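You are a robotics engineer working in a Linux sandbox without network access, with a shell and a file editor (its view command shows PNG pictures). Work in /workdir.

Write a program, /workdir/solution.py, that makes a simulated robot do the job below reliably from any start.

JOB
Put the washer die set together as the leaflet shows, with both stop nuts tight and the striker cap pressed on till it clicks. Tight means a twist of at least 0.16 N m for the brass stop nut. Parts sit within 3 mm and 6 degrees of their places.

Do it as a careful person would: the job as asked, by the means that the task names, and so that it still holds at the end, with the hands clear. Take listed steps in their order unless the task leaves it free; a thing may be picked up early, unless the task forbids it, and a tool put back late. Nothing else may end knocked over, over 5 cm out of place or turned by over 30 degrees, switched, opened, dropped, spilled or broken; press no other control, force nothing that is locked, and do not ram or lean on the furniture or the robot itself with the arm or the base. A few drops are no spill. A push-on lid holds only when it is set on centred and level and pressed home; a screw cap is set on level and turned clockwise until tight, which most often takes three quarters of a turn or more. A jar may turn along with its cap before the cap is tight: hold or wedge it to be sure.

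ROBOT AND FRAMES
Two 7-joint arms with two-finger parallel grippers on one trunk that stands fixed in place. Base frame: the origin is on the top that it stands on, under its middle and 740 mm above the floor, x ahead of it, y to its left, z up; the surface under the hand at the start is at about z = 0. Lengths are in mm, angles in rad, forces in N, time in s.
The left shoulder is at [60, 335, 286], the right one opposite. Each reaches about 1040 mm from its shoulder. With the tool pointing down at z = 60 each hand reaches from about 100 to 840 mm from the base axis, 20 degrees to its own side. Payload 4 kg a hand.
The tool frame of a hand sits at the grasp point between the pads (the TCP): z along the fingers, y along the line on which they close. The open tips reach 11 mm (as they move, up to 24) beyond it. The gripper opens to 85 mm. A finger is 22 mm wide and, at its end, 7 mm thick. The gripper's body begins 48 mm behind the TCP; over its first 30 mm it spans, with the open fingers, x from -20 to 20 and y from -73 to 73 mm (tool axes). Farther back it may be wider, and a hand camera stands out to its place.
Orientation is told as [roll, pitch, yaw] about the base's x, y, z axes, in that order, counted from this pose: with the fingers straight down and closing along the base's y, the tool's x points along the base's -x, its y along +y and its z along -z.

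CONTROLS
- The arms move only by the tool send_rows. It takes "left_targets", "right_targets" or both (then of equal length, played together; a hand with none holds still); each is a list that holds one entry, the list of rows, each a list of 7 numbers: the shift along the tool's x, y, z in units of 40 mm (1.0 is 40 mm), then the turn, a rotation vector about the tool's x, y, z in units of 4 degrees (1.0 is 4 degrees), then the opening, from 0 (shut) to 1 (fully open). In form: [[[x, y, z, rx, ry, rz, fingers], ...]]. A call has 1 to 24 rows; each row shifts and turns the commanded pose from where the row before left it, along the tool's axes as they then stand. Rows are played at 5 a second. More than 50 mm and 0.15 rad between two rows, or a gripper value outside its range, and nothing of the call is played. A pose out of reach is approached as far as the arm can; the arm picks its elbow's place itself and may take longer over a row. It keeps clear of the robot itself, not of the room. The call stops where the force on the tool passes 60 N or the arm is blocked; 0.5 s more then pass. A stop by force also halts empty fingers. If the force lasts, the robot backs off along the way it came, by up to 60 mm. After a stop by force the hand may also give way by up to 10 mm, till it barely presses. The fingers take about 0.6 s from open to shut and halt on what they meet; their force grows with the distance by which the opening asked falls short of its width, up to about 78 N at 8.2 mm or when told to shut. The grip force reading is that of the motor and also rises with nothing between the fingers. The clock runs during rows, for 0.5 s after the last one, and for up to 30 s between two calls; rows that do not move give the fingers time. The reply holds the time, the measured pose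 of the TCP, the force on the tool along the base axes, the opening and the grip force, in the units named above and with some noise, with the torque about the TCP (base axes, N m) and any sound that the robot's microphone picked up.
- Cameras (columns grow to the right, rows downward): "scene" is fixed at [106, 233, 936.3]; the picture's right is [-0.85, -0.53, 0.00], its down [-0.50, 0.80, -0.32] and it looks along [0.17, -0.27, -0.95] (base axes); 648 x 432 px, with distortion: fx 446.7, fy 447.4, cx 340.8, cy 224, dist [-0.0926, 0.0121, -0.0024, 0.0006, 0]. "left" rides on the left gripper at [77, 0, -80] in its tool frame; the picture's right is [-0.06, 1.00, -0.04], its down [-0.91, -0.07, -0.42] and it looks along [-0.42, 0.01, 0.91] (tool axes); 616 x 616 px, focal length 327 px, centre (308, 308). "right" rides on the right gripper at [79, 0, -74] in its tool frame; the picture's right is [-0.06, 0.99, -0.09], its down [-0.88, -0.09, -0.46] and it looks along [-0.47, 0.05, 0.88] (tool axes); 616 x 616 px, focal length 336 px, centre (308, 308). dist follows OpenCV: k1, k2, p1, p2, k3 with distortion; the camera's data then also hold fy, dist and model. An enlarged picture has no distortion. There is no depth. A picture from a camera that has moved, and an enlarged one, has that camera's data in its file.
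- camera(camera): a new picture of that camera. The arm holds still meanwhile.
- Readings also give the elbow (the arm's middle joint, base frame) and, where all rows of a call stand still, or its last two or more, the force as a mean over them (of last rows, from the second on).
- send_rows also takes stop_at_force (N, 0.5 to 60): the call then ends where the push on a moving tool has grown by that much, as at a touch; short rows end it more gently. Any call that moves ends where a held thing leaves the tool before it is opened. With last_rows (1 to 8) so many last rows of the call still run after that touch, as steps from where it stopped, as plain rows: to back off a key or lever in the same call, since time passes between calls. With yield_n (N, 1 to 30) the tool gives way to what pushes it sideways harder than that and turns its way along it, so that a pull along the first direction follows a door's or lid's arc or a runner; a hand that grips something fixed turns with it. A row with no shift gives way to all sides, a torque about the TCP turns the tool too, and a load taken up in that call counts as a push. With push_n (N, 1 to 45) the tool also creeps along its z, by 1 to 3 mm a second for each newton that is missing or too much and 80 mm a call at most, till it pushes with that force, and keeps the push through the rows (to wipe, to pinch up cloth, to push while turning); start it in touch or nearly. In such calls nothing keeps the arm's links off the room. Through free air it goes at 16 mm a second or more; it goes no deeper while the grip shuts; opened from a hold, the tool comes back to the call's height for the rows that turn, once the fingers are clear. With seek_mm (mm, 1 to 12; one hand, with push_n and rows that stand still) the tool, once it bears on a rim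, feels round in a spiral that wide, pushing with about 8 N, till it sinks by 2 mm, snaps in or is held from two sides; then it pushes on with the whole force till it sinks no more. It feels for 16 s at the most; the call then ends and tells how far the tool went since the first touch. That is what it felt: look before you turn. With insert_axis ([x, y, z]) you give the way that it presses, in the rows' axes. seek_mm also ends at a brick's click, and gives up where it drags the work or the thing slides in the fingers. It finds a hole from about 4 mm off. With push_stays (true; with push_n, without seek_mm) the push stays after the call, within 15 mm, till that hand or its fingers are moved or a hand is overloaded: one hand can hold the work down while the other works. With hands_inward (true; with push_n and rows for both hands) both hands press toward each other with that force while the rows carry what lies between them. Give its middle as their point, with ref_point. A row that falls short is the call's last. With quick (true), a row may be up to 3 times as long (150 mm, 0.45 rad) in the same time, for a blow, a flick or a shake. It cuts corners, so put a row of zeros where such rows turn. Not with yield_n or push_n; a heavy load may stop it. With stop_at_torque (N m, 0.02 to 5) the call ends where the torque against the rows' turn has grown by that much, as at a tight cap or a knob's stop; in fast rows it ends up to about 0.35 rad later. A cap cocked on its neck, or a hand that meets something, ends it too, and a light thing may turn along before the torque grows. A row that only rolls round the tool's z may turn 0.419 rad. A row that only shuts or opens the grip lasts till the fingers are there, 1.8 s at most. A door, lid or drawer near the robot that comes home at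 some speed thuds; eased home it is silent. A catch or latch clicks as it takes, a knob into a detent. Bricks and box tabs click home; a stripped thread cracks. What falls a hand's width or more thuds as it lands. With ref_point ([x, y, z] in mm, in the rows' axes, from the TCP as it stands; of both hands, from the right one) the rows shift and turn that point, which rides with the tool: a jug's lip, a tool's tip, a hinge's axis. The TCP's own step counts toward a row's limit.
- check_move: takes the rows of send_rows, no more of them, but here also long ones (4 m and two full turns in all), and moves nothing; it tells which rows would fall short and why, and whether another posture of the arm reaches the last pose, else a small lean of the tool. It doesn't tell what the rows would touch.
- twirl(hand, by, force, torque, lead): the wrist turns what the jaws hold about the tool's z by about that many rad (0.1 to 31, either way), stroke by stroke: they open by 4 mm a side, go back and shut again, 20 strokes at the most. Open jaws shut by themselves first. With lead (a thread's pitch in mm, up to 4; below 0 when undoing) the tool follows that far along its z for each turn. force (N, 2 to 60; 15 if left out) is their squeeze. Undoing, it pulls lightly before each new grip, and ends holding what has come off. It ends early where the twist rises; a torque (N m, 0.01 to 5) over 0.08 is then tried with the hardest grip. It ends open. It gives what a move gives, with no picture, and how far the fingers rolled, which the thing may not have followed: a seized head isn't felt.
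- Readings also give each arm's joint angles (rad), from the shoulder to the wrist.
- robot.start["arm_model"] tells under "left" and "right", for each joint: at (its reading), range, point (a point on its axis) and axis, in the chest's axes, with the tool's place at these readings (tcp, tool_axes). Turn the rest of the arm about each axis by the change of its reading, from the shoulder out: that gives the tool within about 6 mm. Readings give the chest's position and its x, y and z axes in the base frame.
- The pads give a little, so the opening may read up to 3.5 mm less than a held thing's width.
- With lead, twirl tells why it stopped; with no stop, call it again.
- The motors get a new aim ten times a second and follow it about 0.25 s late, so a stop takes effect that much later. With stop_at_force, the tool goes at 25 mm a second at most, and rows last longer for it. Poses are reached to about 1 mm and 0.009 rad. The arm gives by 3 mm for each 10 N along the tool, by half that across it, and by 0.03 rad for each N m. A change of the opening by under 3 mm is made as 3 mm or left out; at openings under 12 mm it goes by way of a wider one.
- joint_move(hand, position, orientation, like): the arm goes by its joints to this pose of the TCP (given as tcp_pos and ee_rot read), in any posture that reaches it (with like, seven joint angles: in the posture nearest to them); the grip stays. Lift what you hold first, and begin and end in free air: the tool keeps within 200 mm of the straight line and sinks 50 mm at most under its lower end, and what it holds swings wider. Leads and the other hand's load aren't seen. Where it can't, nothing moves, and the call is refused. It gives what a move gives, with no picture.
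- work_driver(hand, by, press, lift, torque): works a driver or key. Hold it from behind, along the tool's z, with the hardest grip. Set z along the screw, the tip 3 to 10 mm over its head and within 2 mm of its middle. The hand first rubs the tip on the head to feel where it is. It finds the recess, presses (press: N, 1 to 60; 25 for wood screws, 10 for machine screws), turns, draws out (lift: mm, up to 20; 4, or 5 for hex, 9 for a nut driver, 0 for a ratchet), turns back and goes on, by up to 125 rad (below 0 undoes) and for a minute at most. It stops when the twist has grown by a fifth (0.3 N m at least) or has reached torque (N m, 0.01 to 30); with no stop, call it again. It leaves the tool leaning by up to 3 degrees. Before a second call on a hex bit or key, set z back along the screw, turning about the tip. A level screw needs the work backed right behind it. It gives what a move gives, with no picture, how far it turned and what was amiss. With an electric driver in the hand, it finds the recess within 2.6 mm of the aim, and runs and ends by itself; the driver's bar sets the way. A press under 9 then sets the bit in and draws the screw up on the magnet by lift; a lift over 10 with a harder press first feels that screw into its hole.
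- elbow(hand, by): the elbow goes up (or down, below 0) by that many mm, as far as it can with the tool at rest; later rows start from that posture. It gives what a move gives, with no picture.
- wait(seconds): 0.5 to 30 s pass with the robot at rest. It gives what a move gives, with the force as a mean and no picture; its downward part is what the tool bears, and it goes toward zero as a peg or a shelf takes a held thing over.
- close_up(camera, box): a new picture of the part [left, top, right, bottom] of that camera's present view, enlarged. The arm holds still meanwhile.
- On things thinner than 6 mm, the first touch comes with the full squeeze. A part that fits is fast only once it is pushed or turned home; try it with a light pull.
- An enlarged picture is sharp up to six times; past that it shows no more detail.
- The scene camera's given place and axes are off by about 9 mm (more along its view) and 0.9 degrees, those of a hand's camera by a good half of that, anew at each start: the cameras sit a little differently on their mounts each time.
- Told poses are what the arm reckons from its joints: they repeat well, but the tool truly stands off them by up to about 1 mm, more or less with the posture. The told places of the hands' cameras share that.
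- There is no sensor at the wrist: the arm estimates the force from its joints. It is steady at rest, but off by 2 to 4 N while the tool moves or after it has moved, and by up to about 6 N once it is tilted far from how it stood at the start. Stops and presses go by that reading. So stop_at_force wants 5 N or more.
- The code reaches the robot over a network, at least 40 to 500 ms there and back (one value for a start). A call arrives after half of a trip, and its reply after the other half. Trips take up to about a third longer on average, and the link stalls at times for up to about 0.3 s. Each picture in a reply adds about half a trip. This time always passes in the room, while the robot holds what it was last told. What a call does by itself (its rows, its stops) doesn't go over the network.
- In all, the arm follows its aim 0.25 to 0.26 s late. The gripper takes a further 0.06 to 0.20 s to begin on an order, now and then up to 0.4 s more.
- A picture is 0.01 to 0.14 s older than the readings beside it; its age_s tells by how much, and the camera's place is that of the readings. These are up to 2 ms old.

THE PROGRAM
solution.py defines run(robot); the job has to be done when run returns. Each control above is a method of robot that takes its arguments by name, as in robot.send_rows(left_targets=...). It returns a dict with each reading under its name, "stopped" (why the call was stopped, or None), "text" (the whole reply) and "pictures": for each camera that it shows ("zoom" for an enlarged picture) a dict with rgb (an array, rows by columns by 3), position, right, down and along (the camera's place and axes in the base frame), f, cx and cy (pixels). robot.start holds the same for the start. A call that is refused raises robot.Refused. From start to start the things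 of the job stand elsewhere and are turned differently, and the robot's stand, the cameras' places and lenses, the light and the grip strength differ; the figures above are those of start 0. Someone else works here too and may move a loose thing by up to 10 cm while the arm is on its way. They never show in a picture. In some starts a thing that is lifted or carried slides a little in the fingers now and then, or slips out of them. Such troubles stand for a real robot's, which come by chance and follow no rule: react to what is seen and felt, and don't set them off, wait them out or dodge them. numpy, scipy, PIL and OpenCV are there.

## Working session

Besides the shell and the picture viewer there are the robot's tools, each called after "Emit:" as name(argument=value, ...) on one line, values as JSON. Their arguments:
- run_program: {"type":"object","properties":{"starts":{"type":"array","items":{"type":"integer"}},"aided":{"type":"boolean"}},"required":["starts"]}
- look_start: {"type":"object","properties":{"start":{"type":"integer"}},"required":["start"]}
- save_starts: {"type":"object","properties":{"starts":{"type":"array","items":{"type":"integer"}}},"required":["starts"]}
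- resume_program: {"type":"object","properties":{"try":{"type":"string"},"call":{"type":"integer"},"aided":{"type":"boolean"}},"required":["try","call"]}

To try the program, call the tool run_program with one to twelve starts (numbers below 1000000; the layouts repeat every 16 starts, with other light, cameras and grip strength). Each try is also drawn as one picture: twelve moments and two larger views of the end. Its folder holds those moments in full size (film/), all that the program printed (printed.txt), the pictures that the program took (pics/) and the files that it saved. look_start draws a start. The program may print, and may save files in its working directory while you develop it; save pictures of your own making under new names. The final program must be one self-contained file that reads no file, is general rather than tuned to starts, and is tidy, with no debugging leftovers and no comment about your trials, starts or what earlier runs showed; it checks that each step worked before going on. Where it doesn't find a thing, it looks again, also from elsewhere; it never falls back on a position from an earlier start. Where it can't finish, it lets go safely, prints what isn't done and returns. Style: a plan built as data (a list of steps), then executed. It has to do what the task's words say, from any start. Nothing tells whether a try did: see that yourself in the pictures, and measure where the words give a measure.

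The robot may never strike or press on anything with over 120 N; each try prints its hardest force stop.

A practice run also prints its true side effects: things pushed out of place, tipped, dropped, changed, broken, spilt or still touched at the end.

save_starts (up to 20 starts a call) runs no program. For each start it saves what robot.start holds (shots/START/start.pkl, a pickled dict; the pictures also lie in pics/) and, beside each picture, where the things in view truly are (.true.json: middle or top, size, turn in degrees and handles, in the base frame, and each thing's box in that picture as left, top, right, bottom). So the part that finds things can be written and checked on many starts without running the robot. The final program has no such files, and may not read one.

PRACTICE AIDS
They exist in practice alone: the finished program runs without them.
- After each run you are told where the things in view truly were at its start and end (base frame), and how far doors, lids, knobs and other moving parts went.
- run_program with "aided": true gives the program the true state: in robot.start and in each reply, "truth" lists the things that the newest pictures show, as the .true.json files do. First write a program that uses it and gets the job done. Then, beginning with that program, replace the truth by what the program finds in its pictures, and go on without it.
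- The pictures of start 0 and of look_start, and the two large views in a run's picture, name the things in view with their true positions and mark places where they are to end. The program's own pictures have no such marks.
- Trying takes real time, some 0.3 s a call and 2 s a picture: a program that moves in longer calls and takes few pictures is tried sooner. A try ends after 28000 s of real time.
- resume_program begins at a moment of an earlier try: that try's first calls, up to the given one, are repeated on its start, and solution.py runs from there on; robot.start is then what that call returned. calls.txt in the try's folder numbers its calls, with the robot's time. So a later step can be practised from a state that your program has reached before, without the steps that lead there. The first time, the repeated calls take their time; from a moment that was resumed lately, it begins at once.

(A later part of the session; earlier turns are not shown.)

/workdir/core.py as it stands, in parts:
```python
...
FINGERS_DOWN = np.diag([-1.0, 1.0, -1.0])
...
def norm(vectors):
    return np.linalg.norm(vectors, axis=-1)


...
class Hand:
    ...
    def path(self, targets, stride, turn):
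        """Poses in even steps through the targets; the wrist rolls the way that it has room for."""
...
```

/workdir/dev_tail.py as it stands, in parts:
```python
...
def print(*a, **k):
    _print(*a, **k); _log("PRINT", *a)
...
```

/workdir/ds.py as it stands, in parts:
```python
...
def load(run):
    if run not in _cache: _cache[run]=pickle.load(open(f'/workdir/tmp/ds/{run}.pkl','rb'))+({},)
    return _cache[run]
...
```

```bash
cd /workdir && cat dev_tail.py stress_tail.py smoke.py lg.sh ed.py; ls runs | tail -30; cat t_plan.py
```

```text
# ================================================================ development hooks
import sys as _sys, time as _time, pickle as _pickle, traceback as _tb
np.set_printoptions(precision=1, suppress=True, linewidth=200)
_print = print
_S = dict(n=0, t=0.0, pic=0, log=[], truth={}, o=0)
def _log(*a):
    with open("log.txt", "a") as f: _print("[%d %.0fs]" % (_S["n"], _S["t"]), *a, file=f)
def _p(T): return "%s t%.1f y%.1f" % (T[:3, 3], np.degrees(tilt_of(T)), np.degrees(np.arctan2(T[1, 0], T[0, 0])))
def _overlay(v, items):
    im = np.uint8(np.clip(v.image, 0, 255))[:, :, ::-1].copy()
    for sh, T in items:
        l, p, n = v.trace(T, *edges_in(v, sh, T))
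        for q in p: cv2.circle(im, tuple(np.int32(q * 16)), 24, (0, 255, 0), -1, cv2.LINE_AA, 4)
    return im
class _Rec:
    def __init__(s, r): s.r, s.start, s.Refused = r, r.start, r.Refused
    def __getattr__(s, name):
        def call(**k):
            try: rep = getattr(s.r, name)(**k)
            except s.r.Refused as e:
                _log("REFUSED", name, e); _S["log"].append((name, k, str(e))); raise
            _S["n"] += 1; _S["t"] = rep.get("time_s", _S["t"])
            keep = dict(rep); keep["pictures"] = {c: dict(p, rgb=cv2.imencode(".png", p["rgb"])[1]) for c, p in (rep.get("pictures") or {}).items()}
            _S["log"].append((name, k, keep))
            opts = {a: b for a, b in k.items() if "targets" not in a}
            h = k.get("hand") or ("left" if "left_targets" in k else "right")
            extra = [l for l in rep["text"].split("\n") if l and not l.startswith(("left_", "right_", "time_s", "chest")) and "joints allow" not in l and not l.startswith("stopped")]
            if name in ("twirl", "wait") or name == "send_rows" and (opts or rep["stopped"] or extra) or name == "joint_move" and rep["stopped"]:
                _log("  ", name, h, opts, "pos", np.array(rep[h + "_tcp_pos"]), "F", rep[h + "_ft_force"], "gap", rep[h + "_finger_gap"], "|", rep["stopped"], "|", " / ".join(extra))
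            if name == "check_move" and "short" in rep["text"]: _log("   check_move", rep["text"][:200])
            return rep
        return call
_fit = fit
def fit(shape, guess, views, *a, **k):
    T, q = _fit(shape, guess, views, *a, **k)
    f = _sys._getframe(1); names = []
    while f and len(names) < 5: names.append(f.f_code.co_name); f = f.f_back
    if "appraise" not in names and len(k.get("reaches", "1234")) != 3:
        who = [n for n in names if n not in ("measure", "<genexpr>", "best_of", "<listcomp>")][0]
        nm = next((n for n, v in globals().items() if v is shape), "GROUP"); _S["o"] += 1
        _log("  fit#%d" % _S["o"], who, nm, "q%.2f" % q, _p(T), "moved", (T - guess)[:3, 3])
        cv2.imwrite("o%03d_%s_%s.jpg" % (_S["o"], who, nm), np.hstack([cv2.resize(_overlay(v, [(shape, T)]), (616, 616)) for v in views[:2]]))
    return T, q
def _wrap(owner, name, say):
    old = getattr(owner, name) if owner else globals()[name]
    def new(*a, **k):
        t = _time.process_time()
        try: r = old(*a, **k)
        except Setback as e: _log("SETBACK in", name, e); raise
        _log(name, say(r, *a), "cpu %.1f" % (_time.process_time() - t)); return r
    setattr(owner, name, new) if owner else globals().__setitem__(name, new)
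_wrap(None, "plan_move", lambda m, hs, kind, *a: kind.name + (" none" if m is None else " %s cost %.1f open %.0f grasp z%.1f pitch %.0f; tool %s -> %s" % (m.hand.name, m.cost, m.opening, m.grasp[2, 3], 180 - np.degrees(tilt_of(m.grasp)), _p(m.source @ m.grasp), _p(m.target @ m.grasp))))
_wrap(Bench, "inspect", lambda r, b, part, *a: "%s merit %.2f %s from %s" % (part.kind.name, r[0], None if r[1] is None else _p(r[1]), part.placed[:3, 3]))
_wrap(Bench, "calibrate_hand", lambda r, b, h, *a: "%s corr %s %s shoe %s" % (h.name, h.lens.correction[:3, 3], np.degrees(spin_of(h.lens.correction[:3, :3])), _p(r[1])))
_wrap(Load, "lower", lambda r, l, *a: "%s short %.1f drift %s" % (l.kind.name, r, _p(inverse(l.grasp @ inverse(l.move.grasp)))))
_wrap(None, "drag_clear", lambda r, b, p: _p(p.placed))
_wrap(Bench, "survey", lambda r, b, *a: " ".join("%s%s" % (p.kind.name.split()[-1], p.placed[:3, 3].astype(int)) for p in b.loose))
_sightings = sightings
def sightings(kind, *a):
    r = _sightings(kind, *a)
    _log("  sightings", kind.name, ["%.2f %s" % (m, p[:2, 3].astype(int)) for m, p in r[:5]])
    return r
_locate = locate
def locate(kind, e, span, views, *a):
    m, T = _locate(kind, e, span, views, *a); _S["o"] += 1
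    cv2.imwrite("o%03d_n%d_%s_%.2f.jpg" % (_S["o"], _S["n"], kind.name.split()[-1], m), np.hstack([cv2.resize(_overlay(v, [(kind.shape, T)]), (616, 616)) for v in views[:2]]))
    return m, T
def print(*a, **k):
    _print(*a, **k); _log("PRINT", *a)
_run = run
def run(robot):
    try: _run(_Rec(robot))
    except Exception: _log(_tb.format_exc()); print("CRASH", _tb.format_exc()[-300:])
    finally:
        _log("end; cpu %.0f" % _time.process_time())
        _pickle.dump((robot.start, _S["log"]), open("rec.pkl", "wb"))


# ================================================================ practice only: drops on purpose
_play, _take = Hand.play, Load.take
def _stress_take(self):
    _take(self)
    rng = _S.setdefault("rng", np.random.default_rng(int(self.hand.lens.focal * 1000)))
    seen = _S.setdefault("drops", Counter())
    _S["drop"] = None
    if seen[self.kind] < 1 + (self.kind in (DIE_SPRING, STOP_NUT)) and rng.random() < 0.7:
        seen[self.kind] += 1
        _S["drop"] = int(rng.integers(5, 12 + apart(self.move.source, self.move.target) / 22))
def _stress_play(self, poses, **options):
    n = _S.get("drop")
    if n is not None and self.holding and not options and len(poses) > 1:
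        if n < len(poses):
            _S["drop"] = None
            if n and _play(self, poses[:n]): return self.reply["stopped"]
            self.opening = self.gap + 8
            _play(self, poses[n:n + 4]); _log("DROPPED at", self.tool[:3, 3])
            return "dropped on purpose"
        _S["drop"] -= len(poses)
    return _play(self, poses, **options)
Load.take, Hand.play = _stress_take, _stress_play
def print(*a, **k):
    _log("PRINT", *a)
    if a and str(a[0]).startswith(("Not done", "The die", "CRASH")): _print(*a)
"""plays solution.py against a recorded run, to catch plain errors before a real run"""
import sys,os,pickle,cv2,shutil
sys.path.insert(0,'/workdir'); import solution
st,L=pickle.load(open(f'/workdir/runs/{(sys.argv+["014_start19"])[1]}/rec.pkl','rb')); S=dict(i=0)
shutil.rmtree('/workdir/tmp/smoke',ignore_errors=True); os.makedirs('/workdir/tmp/smoke'); os.chdir('/workdir/tmp/smoke')
class End(BaseException): pass
class R:
    start=st
    class Refused(Exception): pass
    def __getattr__(s,name):
        def call(**k):
            if S['i']>=len(L) or L[S['i']][0]!=name: raise End
            r=L[S['i']][2]; S['i']+=1
            if isinstance(r,str): raise R.Refused(r)
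            return dict(r,pictures={c:dict(p,rgb=cv2.imdecode(p['rgb'],1)) for c,p in r['pictures'].items()})
        return call
try: solution.run(R())
except End: pass
print('replayed',S['i'],'of',len(L))
#!/bin/bash
# lg.sh rundir [from-pattern]
sed -n "/${2:-plan_move}/,\$p" runs/$1/log.txt | grep -v "^ \|Traceback" | sed "s/{'stop_at_force': \([0-9]*\)}/f\1/; s/| None | *//; s/; the commanded pose is now the measured one//g; s/  */ /g; s/ cpu [0-9.]*//" | cut -c1-${W:-230}
def sub(f,a,b):
    f=f if '.' in f else __import__('glob').glob(f'/workdir/src/{f}_*.py')[0]
    s=open(f).read(); assert s.count(a)==1,(f,s.count(a),a); open(f,'w').write(s.replace(a,b))
def cut(f,a,z,b):
    """replaces from the start of a up to the start of z (None: the end)"""
    f=f if '.' in f else __import__('glob').glob(f'/workdir/src/{f}_*.py')[0]
    s=open(f).read(); i=s.index(a); j=s.index(z,i+1) if z else len(s); open(f,'w').write(s[:i]+b+s[j:])
012_start3
013_start3
014_start10
014_start12
014_start14
014_start16
014_start19
014_start22
014_start27
014_start29
014_start31
014_start9
015_start9
016_start12
017_start32
017_start33
017_start34
017_start35
017_start36
017_start37
017_start38
017_start39
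018_start32
018_start33
018_start34
018_start35
018_start36
018_start37
018_start38
018_start39
from dev import *
import time,sys,core
cal=pickle.load(open('tmp/cal7.pkl','rb'))
f=lambda T:'lean%.0f yaw%.0f at %s'%(180-np.degrees(tilt_of(T)),np.degrees(np.arctan2(-T[0,1],T[1,1])),T[:3,3].astype(int))
def say(m): return None if m is None else '%s c%.1f o%.0f w%d z%.1f p%.0f %s -> %s'%(m.hand.name,m.cost,m.opening-m.width,m.width,m.grasp[2,3],180-np.degrees(tilt_of(m.grasp)),f(m.source@m.grasp),f(m.target@m.grasp))
Load.deliver=lambda s,seat=None:print('    reloc',say(s.move)); Bench.call=lambda s,h:h
def nodrag(b,p): raise Setback('DRAG')
core.drag_clear=nodrag
for s,kind,p in ((0,PUNCH_PLATE,None),(7,DIE_SPRING,lambda B:B.board@pose(spin(np.pi/2*Y),(50,-145,2.5))),(7,BLANKING_PUNCH,lambda B:B.shoe@pose(spin(1.5*Y),(20,-61,13))),(7,STOP_NUT,lambda B:B.board@pose(spin(np.pi/2*Y),(50,-145,2.5))),(7,STOP_NUT,lambda B:B.board@pose(spin(np.pi/2*X),(50,-140,2.5))),(7,BLANKING_PUNCH,lambda B:B.board@pose(spin(np.pi*X),(200,-40,36))),(7,PUNCH_PLATE,lambda B:B.shoe@shift((0,72,8))),(0,STRIKER_CAP,None),(11,BLANKING_PUNCH,None),(6,PUNCH_PLATE,None),(13,DIE_SPRING,None),(7,STOP_NUT,pose(spin(np.pi*X),(300,-100,18))),(7,STRIPPER,pose(spin(np.pi*X),(300,-100,21))),(7,DIE_RING,pose(spin(np.pi/2*X),(300,-100,29))),(7,STRIKER_CAP,pose(spin(np.pi*X),(300,-100,20)))):
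    st,L=pickle.load(open(f'runs/007_start{s}/log.pkl','rb')); R=types.SimpleNamespace(start=st)
    B=Bench(R); H=dict(zip(('left','right'),B.hands))
    H['left'].lens.correction,H['right'].lens.correction,B.board,B.shoe,B.leaflet=cal[s]
    V=[View(p,H[h].lens,g) for h,p,g in L]
    B.shoe[2,3]=B.board[2,3]=[tpose(t) for t in truth(s) if 'shoe' in t['name']][0][2,3]
    if callable(p): p=p(B)
    if p is None:
        t=max((t for t in truth(s) if kind.name in t['name']),key=lambda t:t['tilt'])
        m,p=best_of(measure(kind,pose(spin(np.radians(y)*Z)@spin(np.radians(t['tilt'])*X),t['centre']),V,reaches=(1.5,.8),slack=(.3,.01)) for y in range(0,360,8))
    part=Part(kind,kind.righted(p)); B.loose=[part]; seat=[x.seat for x in PLAN if x.seat.kind is kind][0]
    for k in range(4):
        t0=time.time(); m=plan_move(B.hands,kind,part.placed,[B.shoe@seat.pose()],B.obstacles(part),grasps_for(kind,seat.pitch))
        print(s,kind.name,'t%.0f'%np.degrees(tilt_of(part.placed)),say(m),'%.1fs'%(time.time()-t0),flush=True)
        if m: break
        try: relocate(B,part)
        except Setback as e: print(e,'%.0fs'%(time.time()-t0)); break
```

```bash
cd /workdir && grep -n "REFUSED\|PRINT\|plan_move stop\|fell short\|check_move" runs/018_start34/log.txt | tail -22 | cut -c1-330
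```

```text
190:[417 1356s] PRINT set the second stop nut on its stud: the left hand fell short
201:[444 1438s] plan_move stop nut none cpu 0.1
202:[444 1438s] plan_move stop nut left cost 6.9 open 48 grasp z17.0 pitch 60; tool [ 237.4 -143.2   40.3] t150.1 y-90.1 -> [ 223.1 -145.5   36.5] t120.0 y15.0 cpu 2.4
203:[445 1446s] REFUSED joint_move it found no way there; nothing moved
207:[448 1454s] PRINT set the second stop nut on its stud: the left hand fell short
218:[475 1533s] plan_move stop nut none cpu 0.1
219:[475 1533s] plan_move stop nut left cost 6.9 open 48 grasp z17.0 pitch 60; tool [ 237.2 -143.3   39.8] t150.0 y-90.2 -> [ 223.1 -145.5   36.5] t120.0 y15.0 cpu 2.3
220:[476 1540s] REFUSED joint_move it found no way there; nothing moved
224:[479 1548s] PRINT set the second stop nut on its stud: the left hand fell short
235:[506 1625s] plan_move stop nut none cpu 0.1
236:[506 1625s] plan_move stop nut left cost 6.9 open 48 grasp z17.0 pitch 60; tool [ 237.5 -143.4   39.1] t150.1 y-90.1 -> [ 223.1 -145.5   36.5] t120.0 y15.0 cpu 2.0
237:[507 1632s] REFUSED joint_move it found no way there; nothing moved
241:[510 1640s] PRINT set the second stop nut on its stud: the left hand fell short
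252:[537 1722s] plan_move stop nut none cpu 0.1
253:[537 1722s] plan_move stop nut left cost 6.9 open 48 grasp z17.0 pitch 60; tool [ 237.3 -143.2   40. ] t150.0 y-90.0 -> [ 223.1 -145.5   36.5] t120.0 y15.0 cpu 2.3
254:[538 1730s] REFUSED joint_move it found no way there; nothing moved
258:[541 1737s] PRINT set the second stop nut on its stud: the left hand fell short
269:[568 1811s] plan_move stop nut none cpu 0.1
270:[568 1811s] plan_move stop nut left cost 6.9 open 48 grasp z17.0 pitch 60; tool [ 237.5 -143.2   39.8] t150.1 y-90.2 -> [ 223.1 -145.5   36.5] t120.0 y15.0 cpu 2.2
271:[569 1818s] REFUSED joint_move it found no way there; nothing moved
275:[572 1826s] PRINT set the second stop nut on its stud: the left hand fell short
276:[576 1830s] PRINT Not done: set the second stop nut on its stud; screw the second stop nut tight; put the punch through the plate; set the striker cap on the punch; press the striker cap home
```

```bash
cd /workdir && cat src/3_search.py
```

```text
# ---------------------------------------------------------------- searching in pictures

BEARINGS = 8
TINTS = ("blue", "red", "yellow", "dark", "steel", "mirror")
HUES_AND_SHADE = np.array([[1, 0, 0.1], [-1, -1, 0.1], [0, 1, 0.1]])    # from the logarithms of rgb
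LIKELY, SURE = 0.28, 0.42                                               # merits of a fit
ROUGHLY = {"reaches": (2.5, 1.5, 0.8), "slack": (4, 0.2)}
FINELY = {"reaches": (1.2, 0.7, 0.4, 0.25)}


def ramp(values, low, high):
    return np.clip((values - low) / (high - low), 0, 1)


def ranked(results):
    """(score, pose) results, best first."""
    return sorted(results, key=lambda result: -result[0])


def best_of(results):
    return ranked(results)[0]


def tints(colours):
    """How well colours suit each of TINTS, from 0 to 1."""
    red, green, blue = np.moveaxis(colours + 8, -1, 0)
    most, least = colours.max(-1) + 8, colours.min(-1) + 8
    glare = ramp(np.minimum(red, green), 235, 255)
    bluish = ramp(blue / red, 1.15, 1.45) * ramp(blue / green, 1.0, 1.15)
    reddish = ramp(red / green, 1.3, 1.6) * ramp(blue / green, 0.6, 0.8)
    yellowish = ramp(green / blue, 1.25, 1.6) * ramp(red / green, 0.85, 0.97)
    return np.stack([bluish, reddish, np.maximum(yellowish, 0.8 * glare),
                     ramp(most, 170, 115) * ramp(green / red, 1.35, 1.15),
                     ramp(least / most, 0.5, 0.8),
                     ramp(least / most, 0.3, 0.6) * ramp(blue / red, 1.8, 1.45) * (1 - reddish)], -1)


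def covered(image, pixels, margin):
    """Tells which of an image's pixels lie within a margin of the hull of the given ones."""
    mask = np.zeros(image.shape[:2], np.uint8)
    cv2.fillConvexPoly(mask, cv2.convexHull(np.int32(np.round(pixels))), 1)
    return cv2.dilate(mask, np.ones((2 * margin + 1,) * 2, np.uint8)) > 0


class Chart:
    """Edges and tints of several views, laid over each other on a ground plan at any height.

    The edges of the known (shape, pose) things are left out.
    """

    def __init__(self, views, low, high, pitch, known=()):
        self.low, self.pitch = np.array(low, float), pitch
        self.size = np.ceil((np.array(high) - low) / pitch).astype(int)
        self.layers = [self.flatten(view, known) for view in views]
        self.levels = {}
        self.vacant = np.ones(self.size[::-1], np.uint8)

    def occupy(self, shape, placed):
        """Leaves a thing, what it hides and the ground that it stands on out of later searches."""
        points = carry(placed, shape.points)
        self.vacant[covered(self.vacant, (points[:, :2] - self.low) / self.pitch, 0)] = 0
        for layer, corner, eye in self.layers:
            cast = eye[:2] + (points[:, :2] - eye[:2]) * eye[2] / (eye[2] - points[:, 2:])
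            layer[covered(layer, (cast - corner) * 2 / self.pitch, 2)] = 0
        self.levels = {}

    def flatten(self, view, known):
        """A view's edge strengths by bearing, its tints and its coverage, cast on the plane z = 0."""
        pitch, corner = self.pitch / 2, self.low - 40
        columns, rows = 2 * self.size + int(80 / pitch)
        x, y = np.meshgrid(*(corner[i] + pitch * np.arange(n) for i, n in enumerate((columns, rows))))
        pixels = view.project(np.dstack([x, y, 0 * x]))
        shown = np.uint8(view.shows(pixels.reshape(-1, 2)).reshape(x.shape))
        shown = cv2.erode(shown, np.ones((5, 5), np.uint8))
        plan = cv2.GaussianBlur(view.colours(pixels), (0, 0), 0.6)
        by_x, by_y = (cv2.Scharr(plan, -1, *order, scale=1 / 32) for order in ((1, 0), (0, 1)))
        xx, xy, yy = ((one * two).sum(-1) for one, two in ((by_x, by_x), (by_x, by_y), (by_y, by_y)))
        fresh = cv2.remap(view.unexplained(known), np.float32(pixels), None, cv2.INTER_NEAREST)
        channels = []
        for angle in np.arange(BEARINGS) * np.pi / BEARINGS:
            cos, sin = float(np.cos(angle)), float(np.sin(angle))
            across = xx * sin ** 2 - 2 * xy * cos * sin + yy * cos ** 2
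            channels.append(fresh * across / (across + 5 * (xx + yy - across) + 60))
        layer = np.dstack([*channels, tints(plan), shown]) * shown[..., None]
        return np.uint8(255 * np.clip(layer, 0, 1)), corner, view.frame[:3, 3]

    def level(self, height):
        """The views' mean edge strengths and tints at a height."""
        height = 2 * self.pitch * round(height / (2 * self.pitch))
        if height not in self.levels:
            total = np.float32(0)
            for layer, corner, eye in self.layers:
                scale = eye[2] / max(eye[2] - height, 10)
                origin = (eye[:2] + (self.low - eye[:2]) * scale - corner) * 2 / self.pitch
                total = total + cv2.warpAffine(layer, np.c_[2 * scale * np.eye(2), origin], self.size,
                                               flags=cv2.INTER_LINEAR | cv2.WARP_INVERSE_MAP)
            mean = 255 * (total[..., :-1] + 8) / (total[..., -1:] + 40)
            self.levels[height] = np.moveaxis(mean, -1, 0).astype(np.uint8, order="C")
        return self.levels[height]

    def tally(self, points, channels):
        """For every cell, the mean of the channels at the points, taken from that cell."""
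        columns, rows = self.size
        total = np.zeros((rows, columns), np.uint16)
        for point, channel in zip(points, channels):
            x, y = round(point[0] / self.pitch), round(point[1] / self.pitch)
            if abs(x) < columns and abs(y) < rows:
                source = self.level(point[2])[channel, max(y, 0):rows + y, max(x, 0):columns + x]
                total[max(-y, 0):rows - y, max(-x, 0):columns - x] += source
        return total * np.float32(1 / (255 * max(len(points), 1)))

    def search(self, shape, stances, tint=None, count=1, spacing=0):
        """The best places for a shape, as (score, pose), best first.

        stances are poses over the origin: the rotations and heights to try. Each gives count
        places, at least spacing apart.
        """
        found = []
        for stance in stances:
            points, tangents = shape.edges(carry(inverse(stance), 600 * Z))
            points, tangents = carry(stance, points), tangents @ stance[:3, :3].T
            keep = np.flatnonzero((np.abs(tangents[:, 2]) < 0.9) & (points[:, 2] < 190))
            keep = keep[::len(keep) // 90 + 1]
            bearings = np.arctan2(tangents[keep, 1], tangents[keep, 0]) * BEARINGS / np.pi
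            score = self.tally(points[keep], np.round(bearings).astype(int) % BEARINGS) * self.vacant
            if tint:
                flesh = carry(stance, shape.flesh)
                score *= 0.3 + 0.7 * self.tally(flesh, [BEARINGS + TINTS.index(tint)] * len(flesh))
            for _ in range(count):
                _, best, _, cell = cv2.minMaxLoc(score)
                found.append((best, shift([*(self.low + self.pitch * np.array(cell)), 0]) @ stance))
                cv2.circle(score, cell, int(spacing / self.pitch), 0, -1)
        return ranked(found)


def level_stances(yaws, heights, rotation=np.eye(3)):
    return [pose(spin(np.radians(yaw) * Z) @ rotation, height * Z)
            for yaw in yaws for height in heights]


def attitudes(kind, leaning):
    """Rotations in which a part usually lies, or those in which it may lean on something."""
    radius, slope = kind.shape.radius, np.degrees(12 / kind.shape.radius)
    if kind.round:
        rolls = range(11, 180, 22) if leaning else (0, 20, 45, 68, 88, 112, 135, 160, 180)
        tilts = [(roll, 0) for roll in rolls]
    elif leaning:
        tilts = [(68, 0), (112, 0), (135, 0), (158, 0), (90, slope),
                 *itertools.product((-25, 0, 25, 155, 180, 205), np.arange(slope, 85, slope))]
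    else:
        tilts = [(0, 0), (22, 0), (45, 0), (90, 0), (180, 0), (0, slope), (0, 2 * slope), (180, 90)]
    for roll, pitch in np.radians([tilt for tilt in tilts if tilt[0] <= 90 or not kind.reversible]):
        level = abs(np.sin(roll)) + pitch < 0.01
        lever = radius * (np.sin(roll) if kind.round else 0.3 + 0.9 * np.cos(pitch))
        for yaw in spread(0, np.pi if level else 2 * np.pi, 7 / max(lever, 1)):
            yield spin(yaw * Z) @ spin(pitch * Y) @ spin(roll * X)


def tint_share(kind, placed, views):
    shares = []
    for view in views:
        pixels = view.project(carry(placed, kind.shape.flesh))
        shares.extend(tints(view.colours(pixels[None]))[0, view.shows(pixels), TINTS.index(kind.tint)])
    return np.mean(shares) if shares else 0.0


def measure(kind, guess, views, **options):
    """Fits a part to the views. Gives its merit, from 0 to 1, and its pose."""
    placed, share = fit(kind.shape, guess, views, **options)
    return share * min(1, 0.3 + tint_share(kind, placed, views)), placed


def distinctness(shape, placed, views):
    """The share of a thing's pixels whose colours are not also found just round it."""
    shares = []
    for view in views:
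        within, outline = (view.project(carry(placed, points)) for points in (shape.flesh, shape.points))
        within, margin = within[view.shows(within)], 8 * view.focal / apart(view.frame, placed)
        if len(within):
            axes = np.linspace(outline.min(0) - margin, outline.max(0) + margin, 28).T
            grid, sides = np.dstack(np.meshgrid(*axes)).reshape(-1, 2), ConvexHull(outline).equations
            off = (grid @ sides[:, :2].T + sides[:, 2]).max(1) / margin
            around = grid[(off > 0.25) & (off < 1)]
            far = cdist(within, around) > 5.5 * margin
            within, around = (np.log(view.colours(pixels[None])[0] + 12) @ HUES_AND_SHADE
                              for pixels in (within, around))
            nearest = np.sort(cdist(within, around) + far, axis=1)[:, np.sum(~far) // len(far) // 25]
            shares.extend(ramp(nearest, 0.04, 0.12))
    return np.mean(shares) if shares else 0.0


def coincide(shape, placed, other):
    """Tells whether two poses of a shape take each other's room."""
    return apart(placed, other) < 15 or clearance(shape, placed, [(shape, other)], 0) < -2.1


def rests(shape, placed, obstacles, give):
    """Tells whether a thing lies on something, to within give, and takes no other thing's room."""
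    supports = [thing for thing in obstacles if thing[0] is not LEAFLET_STAND]
    return (not any(coincide(shape, placed, there) if other is shape else apart(placed, there) < 9
                    for other, there in obstacles if other in PART_SHAPES)
            and clearance(shape, placed, obstacles, 0) > -give
            and clearance(shape, shift((1 - give) * Z) @ placed, supports, 1) < 1)


def appraise(kind, guess, views, obstacles, **options):
    """Like measure, for a loose part: it also has to rest somewhere and stand out from the ground."""
    merit, placed = measure(kind, guess, views, **options)
    merit *= min(1, 0.2 + distinctness(kind.shape, placed, views))
    return merit * (1 if rests(kind.shape, placed, obstacles, 5) else 0.3), placed


def sift(kind, results):
    """The (merit, pose) results, best first, less those that overlap a better one."""
    kept = []
    for merit, placed in ranked(results):
        if not any(coincide(kind.shape, placed, other) for _, other in kept):
            kept.append((merit, placed))
    return kept


def candidates(kind, chart, views, floors, obstacles, spacing, leaning):
    """Yields rough poses in which a part may rest among the obstacles, the likeliest first."""
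    stances = [pose(rotation, (floor - kind.shape.lowest(pose(rotation))) * Z)
               for rotation in attitudes(kind, leaning) for floor in floors]
    found = ((score * (0.2 + distinctness(kind.shape, guess, views)), guess)
             for score, guess in chart.search(kind.shape, stances, kind.tint, 5, spacing)[:2500]
             if rests(kind.shape, guess, obstacles, 6)
             and (not leaning or balanced(kind.shape, guess, obstacles, 7)))
    for _, guess in ranked(itertools.islice(found, 300)):
        yield guess


def sightings(kind, count, chart, views, floors, obstacles):
    """The places where an overview seems to show count parts, as (merit, pose), best first."""
    found = []
    for leaning in False, True:
        tried = []
        for guess in candidates(kind, chart, views, floors, obstacles, 25, leaning):
            if sum(apart(guess, other) < 20 for other in tried) < 5:
                tried.append(guess)
                found.append(appraise(kind, guess, views, obstacles, **ROUGHLY))
            if len(tried) == 36:
                break
        found = sift(kind, found)
        if sum(merit > LIKELY for merit, _ in found) >= count:
            break
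    return found


def locate(kind, expected, span, views, floors, obstacles):
    """The best (merit, pose) of a part within span of where it is expected, from close views."""
    chart = Chart(views, expected[:2, 3] - span - 15, expected[:2, 3] + span + 15, 1.5)
    lying, leaning = (candidates(kind, chart, views, floors, obstacles, 5, leaning)
                      for leaning in (False, True))
    results = [appraise(kind, expected, views, obstacles)]
    for guesses, count in (lying, 20), (lying, 180), (leaning, 200):
        rough = ranked(appraise(kind, guess, views, obstacles, **ROUGHLY)
                       for guess in itertools.islice(guesses, count))
        results += [appraise(kind, kind.righted(placed), views, obstacles, **FINELY)
                    for _, placed in rough[:3]]
        if best_of(results)[0] > SURE:
            break
    merit, placed = best_of(results)
    air = clearance(kind.shape, placed, obstacles)
    return merit, shift((np.clip(air, -1, 1) - air) * Z) @ kind.righted(placed)
```

```bash
cd /workdir && cat > tmp/pole.py <<'E'
import pickle,glob,numpy as np,sys
sys.path.insert(0,'/workdir')
from core import *
np.set_printoptions(precision=1,suppress=True,linewidth=200)
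def seg(a,b):
    p=np.linspace(a,b,20); d=norm(p[:,:2]); i=d.argmin(); return d[i],p[i]
for d in ('018_start34','018_start35','018_start37','018_start32','018_start33'):
    st,L=pickle.load(open(f'runs/{d}/rec.pkl','rb'))
    best=[];n=0
    for i,(name,k,r) in enumerate(L):
        if isinstance(r,str):
            n+=1
            if n<3:
                R=Rotation.from_euler('xyz',k['orientation']).as_matrix()@FINGERS_DOWN
                print(d,i,'REF',k['hand'],np.array(k['position']),'wrist',k['position']-309.5*R[:,2],'like',np.array(k.get('like',[0]))*57.3,r)
                for j in range(i+1,i+4):
                    r2=L[j][2]; h=k['hand']
                    if not isinstance(r2,str) and h+'_tcp_pos' in r2:
                        R=Rotation.from_euler('xyz',r2[h+'_ee_rot']).as_matrix()@FINGERS_DOWN
                        print('    ',L[j][0],np.array(r2[h+'_tcp_pos']),'wrist',r2[h+'_tcp_pos']-309.5*R[:,2],'elbow',np.array(r2[h+'_elbow']),np.array(r2[h+'_joint angles'])*57.3,[l for l in r2['text'].split('\n') if not l.startswith(('left_','right_','time','chest'))])
            continue
        for h in 'left','right':
            if h+'_elbow' in r:
                R=Rotation.from_euler('xyz',r[h+'_ee_rot']).as_matrix()@FINGERS_DOWN
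                w=np.array(r[h+'_tcp_pos'])-309.5*R[:,2]
                best.append((*seg(np.array(r[h+'_elbow']),w),h,i))
    best.sort(key=lambda b:b[0]); print(d,n,[(round(b[0]),b[1],b[2],b[3]) for b in best[:40:10]])
E
python3 - < tmp/pole.py
```

```text
018_start34 414 REF left [ 237.3 -165.7  300. ] wrist [ 236.8 -320.2  568.2] like [0.] it found no way there; nothing moved
     send_rows [ 245.9 -123.7  301.6] wrist [ 244.9 -270.   574.3] elbow [138.9  26.1 566.1] [-107.9  -48.1 -175.2   40.5    7.6  117.6   26.3] ['left hand out of reach, approached as far as the arm can: row 21 (row 21: joint 3, 6 at its end (1 is at the shoulder); short by 9.0 mm and 0.017 rad)', "left joints allow a turn about the tool's z of: [2.443, -3.665]"]
     send_rows [ 245.4 -125.6  300.4] wrist [ 244.4 -271.9  573.1] elbow [139.   23.8 564.1] [-107.7  -48.5 -175.    39.8    7.4  117.9   26.3] ['left hand out of reach, approached as far as the arm can: row 1 (row 1: joint 3, 6 at its end (1 is at the shoulder); short by 19.0 mm and 0.017 rad)', "left joints allow a turn about the tool's z of: [2.618, -3.665]"]
     send_rows [ 245.4 -127.5  299.4] wrist [ 243.8 -272.9  572.6] elbow [138.   23.  562.9] [-107.5  -48.7 -174.7   39.7    7.3  117.7   25.8] ['left hand out of reach, approached as far as the arm can: row 1 (row 1: joint 3, 6 at its end (1 is at the shoulder); short by 19.0 mm and 0.017 rad)', "left joints allow a turn about the tool's z of: [2.618, -3.665]"]
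018_start34 446 REF left [ 237.4 -165.6  300. ] wrist [ 237.5 -320.1  568.2] like [0.] it found no way there; nothing moved
     send_rows [ 244.8 -124.1  299.6] wrist [ 245.1 -269.9  572.6] elbow [131.   22.9 565. ] [-106.3  -48.3 -170.5   40.6    4.6  117.4   28. ] ['left hand out of reach, approached as far as the arm can: row 21 (row 21: joint 6 at its end (1 is at the shoulder); short by 9.0 mm and 0.017 rad)', "left joints allow a turn about the tool's z of: [2.618, -3.665]"]
     send_rows [ 243.9 -126.1  298.1] wrist [ 242.5 -272.9  570.6] elbow [139.  24. 564.] [-107.7  -48.5 -175.7   40.3    7.8  117.5   25.4] ['left hand out of reach, approached as far as the arm can: row 1 (row 1: joint 3, 6 at its end (1 is at the shoulder); short by 19.0 mm and 0.017 rad)', "left joints allow a turn about the tool's z of: [2.618, -3.665]"]
     send_rows [ 244.1 -128.2  297.7] wrist [ 243.5 -275.   570.2] elbow [139.   21.8 562. ] [-107.7  -48.9 -175.7   39.6    7.7  117.8   25.6] ['left hand out of reach, approached as far as the arm can: row 1 (row 1: joint 3, 6 at its end (1 is at the shoulder); short by 18.0 mm and 0.017 rad)', "left joints allow a turn about the tool's z of: [2.618, -3.665]"]
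018_start34 6 [(23, array([  8.1,  21.8, 510. ]), 'right', 364), (89, array([ 70.4, -54.7, 571.2]), 'right', 367), (138, array([135.9,  24.9, 566.1]), 'left', 482), (140, array([138. ,  23. , 563.8]), 'left', 418)]
018_start35 420 REF left [ 285.4 -180.1  300. ] wrist [ 286.6 -334.2  568.4] like [0.] it found no way there; nothing moved
     send_rows [ 293.  -115.5  303.3] wrist [ 293.8 -255.4  579.4] elbow [156.  27. 562.] [ 73.4  48.7  17.   38.9   0.6 117.1  33.9] ['left hand out of reach, approached as far as the arm can: row 21 (row 21: joint 6 at its end (1 is at the shoulder); short by 31.0 mm and 0.035 rad)', "left joints allow a turn about the tool's z of: [2.443, -3.665]"]
     send_rows [ 292.3 -118.3  304.4] wrist [ 292.5 -257.6  580.8] elbow [163.  29. 561.] [ 72.1  49.   12.5  37.7   3.2 117.7  32.2] ['left hand out of reach, approached as far as the arm can: row 1 (row 1: joint 6 at its end (1 is at the shoulder); short by 30.0 mm and 0.035 rad)', "left joints allow a turn about the tool's z of: [2.618, -3.665]"]
     send_rows [ 290.7 -127.2  305.1] wrist [ 284.8 -261.7  583.8] elbow [168.   29.  559.1] [ 71.2  49.3   7.2  36.4   6.8 117.6  29.4] ['left hand out of reach, approached as far as the arm can: row 1 (row 1: joint 6 at its end (1 is at the shoulder); short by 22.0 mm and 0.052 rad)', "left joints allow a turn about the tool's z of: [2.618, -3.665]"]
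018_start35 492 REF left [ 285.4 -179.9  300. ] wrist [ 286.4 -333.8  568.6] like [0.] it found no way there; nothing moved
     send_rows [ 293.2 -115.4  303.9] wrist [ 293.6 -256.6  579.3] elbow [156.8  26.1 559.9] [ 73.4  49.1  17.1  38.3   0.7 117.7  34. ] ['left hand out of reach, approached as far as the arm can: row 21 (row 21: joint 6 at its end (1 is at the shoulder); short by 31.0 mm and 0.035 rad)', "left joints allow a turn about the tool's z of: [2.443, -3.665]"]
     send_rows [ 293.9 -118.   304.9] wrist [ 293.5 -256.7  581.6] elbow [163.1  28.9 560.9] [ 72.   49.   12.7  37.7   3.2 117.7  32.4] ['left hand out of reach, approached as far as the arm can: row 1 (row 1: joint 6 at its end (1 is at the shoulder); short by 30.0 mm and 0.035 rad)', "left joints allow a turn about the tool's z of: [2.618, -3.665]"]
     send_rows [ 292.7 -120.7  305.6] wrist [ 289.4 -257.6  583.2] elbow [160.7  28.8 561.9] [ 72.4  48.8  12.8  37.8   3.3 117.2  32. ] ['left hand out of reach, approached as far as the arm can: row 1 (row 1: joint 6 at its end (1 is at the shoulder); short by 29.0 mm and 0.035 rad)', "left joints allow a turn about the tool's z of: [2.618, -3.665]"]
018_start35 6 [(134, array([133.9,  11.9, 550.9]), 'left', 566), (159, array([156.8,  26.1, 559.9]), 'left', 493), (165, array([162.9,  28.8, 561. ]), 'left', 786), (170, array([168. ,  29. , 560.1]), 'left', 425)]
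018_start37 0 [(278, array([278.4,   5. , 498.5]), 'right', 230), (300, array([284.8,  94. , 407.3]), 'left', 87), (328, array([ 303.8, -123.3,  634.2]), 'right', 25), (342, array([326.3, 102.8, 500.3]), 'left', 74)]
018_start32 0 [(25, array([ 24.2,   5.5, 573.8]), 'left', 355), (109, array([ 90., -62., 609.]), 'right', 382), (208, array([ 162.9, -129. ,  640.9]), 'right', 313), (248, array([216.1, 122.3, 447.2]), 'left', 399)]
018_start33 0 [(33, array([ 27.2, -18.4, 554.7]), 'left', 636), (130, array([120. ,  50. , 593.8]), 'left', 609), (156, array([148.3, -48.9, 602.1]), 'left', 422), (223, array([ 193.1, -111.9,  621. ]), 'right', 414)]
```

```bash
cd /workdir && cat > tmp/pole2.py <<'E'
import pickle,glob,numpy as np,sys
sys.path.insert(0,'/workdir')
from core import *
np.set_printoptions(precision=0,suppress=True,linewidth=200)
for d,h,c in (('018_start34','right',364),('018_start32','left',355),('018_start33','left',636)):
    st,L=pickle.load(open(f'runs/{d}/rec.pkl','rb'))
    print(d,'scene',np.array(st['pictures']['scene']['position']))
    for j in range(c-3,c+4):
        r2=L[j][2]
        if not isinstance(r2,str) and h+'_tcp_pos' in r2:
            R=Rotation.from_euler('xyz',r2[h+'_ee_rot']).as_matrix()@FINGERS_DOWN
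            print('  ',j,L[j][0],np.array(r2[h+'_tcp_pos']),np.degrees(r2[h+'_ee_rot']),'wrist',r2[h+'_tcp_pos']-309.5*R[:,2],'elbow',np.array(r2[h+'_elbow']),np.array(r2[h+'_joint angles'])*57.3,r2['stopped'])
E
python3 - < tmp/pole2.py
```

```text
018_start34 scene [ -10. -111.  966.]
   361 send_rows [ 142. -230.   22.] [-0. 60. 87.] wrist [155.  37. 178.] elbow [ 17.  51. 459.] [  97.   65.   31.  118.  -12.   62. -149.] None
   362 send_rows [ 142. -230.   52.] [-0. 60. 87.] wrist [156.  38. 207.] elbow [ 12.  36. 487.] [  98.   61.   32.  119.  -10.   65. -149.] None
   364 send_rows [ 142. -230.   77.] [-0. 60. 87.] wrist [155.  38. 232.] elbow [  8.  22. 510.] [  99.   57.   34.  120.   -8.   68. -149.] None
   365 send_rows [ 142. -230.  175.] [-0. 60. 86.] wrist [158.  37. 331.] elbow [  2. -46. 591.] [ 103.   43.   40.  120.   -1.   81. -150.] None
   366 send_rows [ 142. -230.  174.] [-0. 60. 86.] wrist [157.  38. 330.] elbow [  2. -45. 590.] [ 103.   43.   40.  120.   -1.   81. -150.] None
   367 send_rows [ 143. -211.  300.] [-0. 60. 86.] wrist [159.  56. 456.] elbow [   6. -135.  655.] [ 107.   28.   45.  111.    7.  103. -152.] None
018_start32 scene [  50. -148.  984.]
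   352 send_rows [ 310. -252.   37.] [  0.  60. 165.] wrist [  51. -183.  192.] elbow [-10. -43. 467.] [ 101.   64.   17.   91.   77.   45. -148.] stopped in row 14 (left hand): the force on the tool changed by as much as was asked; the commanded pose now lies on the row's line, as far along as the tool got
   353 send_rows [ 310. -252.   37.] [  0.  60. 165.] wrist [  51. -183.  192.] elbow [-10. -43. 467.] [ 101.   64.   17.   91.   77.   45. -148.] None
   354 send_rows [ 273. -242.   59.] [  0.  60. 165.] wrist [  14. -173.  214.] elbow [ -6. -30. 494.] [ 101.   60.   10.   94.   78.   52. -148.] None
   355 send_rows [ 273. -243.  299.] [ -0.  60. 165.] wrist [  14. -173.  454.] elbow [ 29.  88. 629.] [  99.   35.    6.   88.   66.   64. -115.] None
   356 joint_move [380. 560. 329.] [ 0.  0. 52.] wrist [382. 560. 639.] elbow [ 71. 518. 662.] [-84.  27. -74.  87.  26.  85. 137.] None
   357 joint_move [380. 560. 329.] [ 0.  0. 52.] wrist [382. 560. 639.] elbow [ 71. 518. 663.] [-84.  27. -74.  87.  26.  85. 137.] None
018_start33 scene [103. -64. 965.]
   633 joint_move [380. 560. 330.] [-0.  0. 52.] wrist [380. 561. 639.] elbow [ 70. 516. 663.] [-84.  27. -74.  87.  26.  85. 138.] None
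   635 joint_move [380. 560. 330.] [-0.  0. 52.] wrist [380. 561. 639.] elbow [ 70. 516. 663.] [-84.  27. -74.  87.  26.  85. 138.] None
   636 joint_move [ 235. -157.  300.] [   0.   60. -179.] wrist [ -33. -159.  455.] elbow [ 71.  84. 627.] [  89.   36.  -19.   89.   67.   90. -129.] None
   637 send_rows [ 235. -156.   59.] [   0.   60. -180.] wrist [ -33. -157.  214.] elbow [ 48. -36. 492.] [  93.   61.  -13.   95.   74.   76. -157.] None
   639 send_rows [ 248. -155.   52.] [  -0.   60. -180.] wrist [ -20. -157.  206.] elbow [ 55. -39. 488.] [  92.   61.  -12.   95.   76.   75. -157.] None
```

```bash
cd /workdir && ls runs/018_start32 | grep -v "^o[0-9]" ; ls runs/018_start32/film | head -20; ls runs | head -0; ls *.png 2>/dev/null | head
```

```text
calls.txt
film
film.png
log.txt
pics
printed.txt
rec.pkl
solution.py
00_0s.png
01_50s.png
02_102s.png
03_155s.png
04_254s.png
05_322s.png
06_464s.png
07_577s.png
08_811s.png
09_1161s.png
10_1345s.png
11_1491s.png
```

View /workdir/runs/018_start32/film.png

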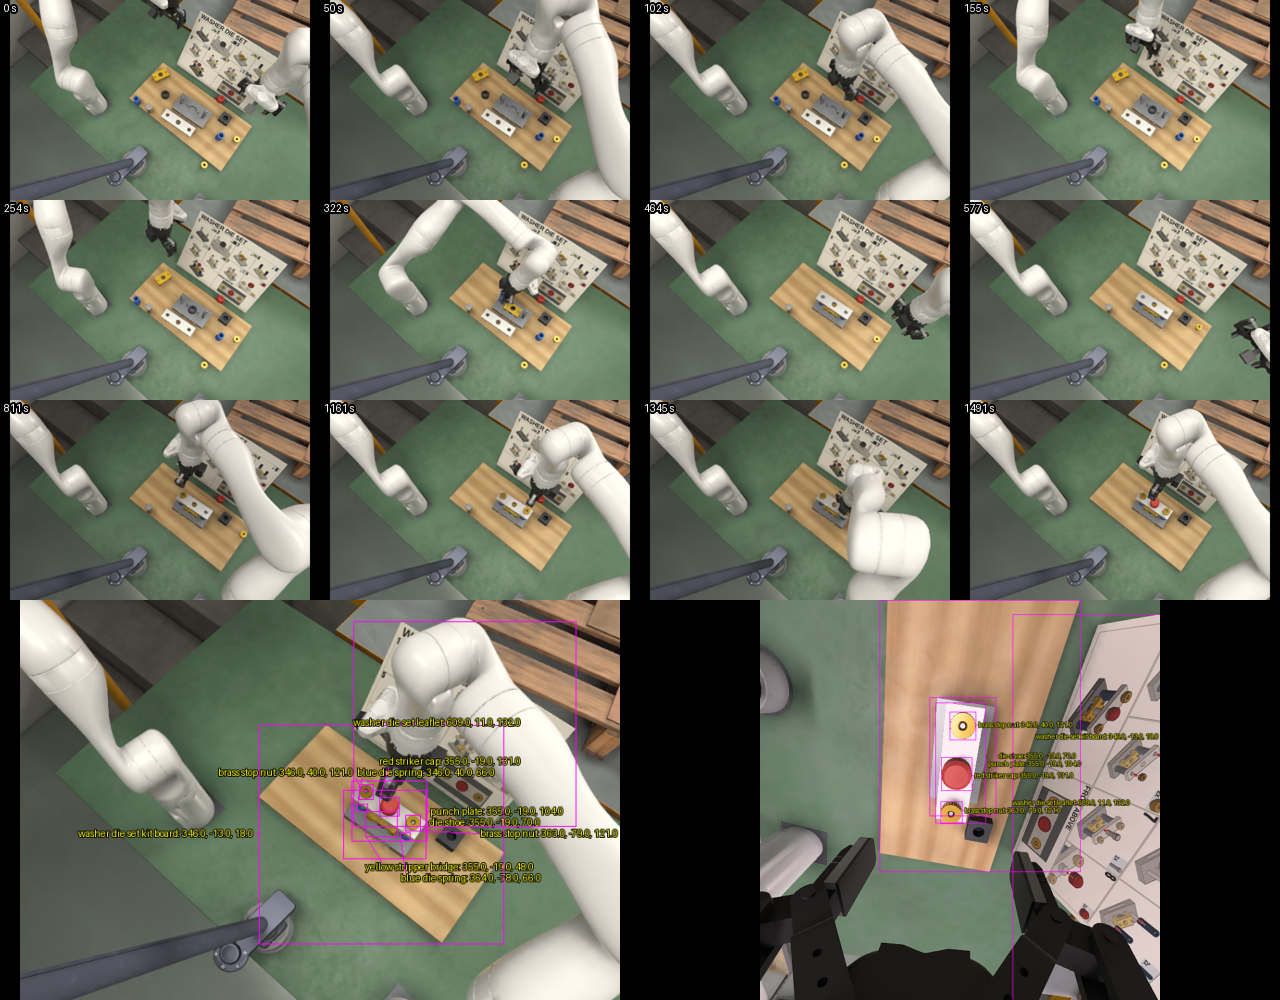

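```bash
cd /workdir && cat > tmp/pole3.py <<'E'
import pickle,numpy as np,cv2
ims=[]
for d in ('018_start32','018_start33','018_start34','014_start16'):
    st,L=pickle.load(open(f'runs/{d}/rec.pkl','rb')); p=st['pictures']['scene']
    R=np.array([p['right'],p['down'],p['along']]); im=p['rgb'][:,:,::-1].copy()
    for z in range(0,800,100):
        q=R@(np.array([0,0,z])-p['position'])
        if q[2]>0:
            u=cv2.projectPoints(q[None],np.zeros(3),np.zeros(3),np.array([[p['f'],0,p['cx']],[0,p['fy'],p['cy']],[0,0,1.]]),np.array(p['dist']))[0].ravel()
            cv2.circle(im,tuple(np.int32(u)),3,(0,0,255),-1); cv2.putText(im,str(z),tuple(np.int32(u)),0,.4,(0,255,255))
    ims.append(im)
cv2.imwrite('tmp/a.jpg',cv2.resize(np.vstack([np.hstack(ims[:2]),np.hstack(ims[2:])]),None,fx=.8,fy=.8))
E
python3 - < tmp/pole3.py
```

```text
(no output)
```

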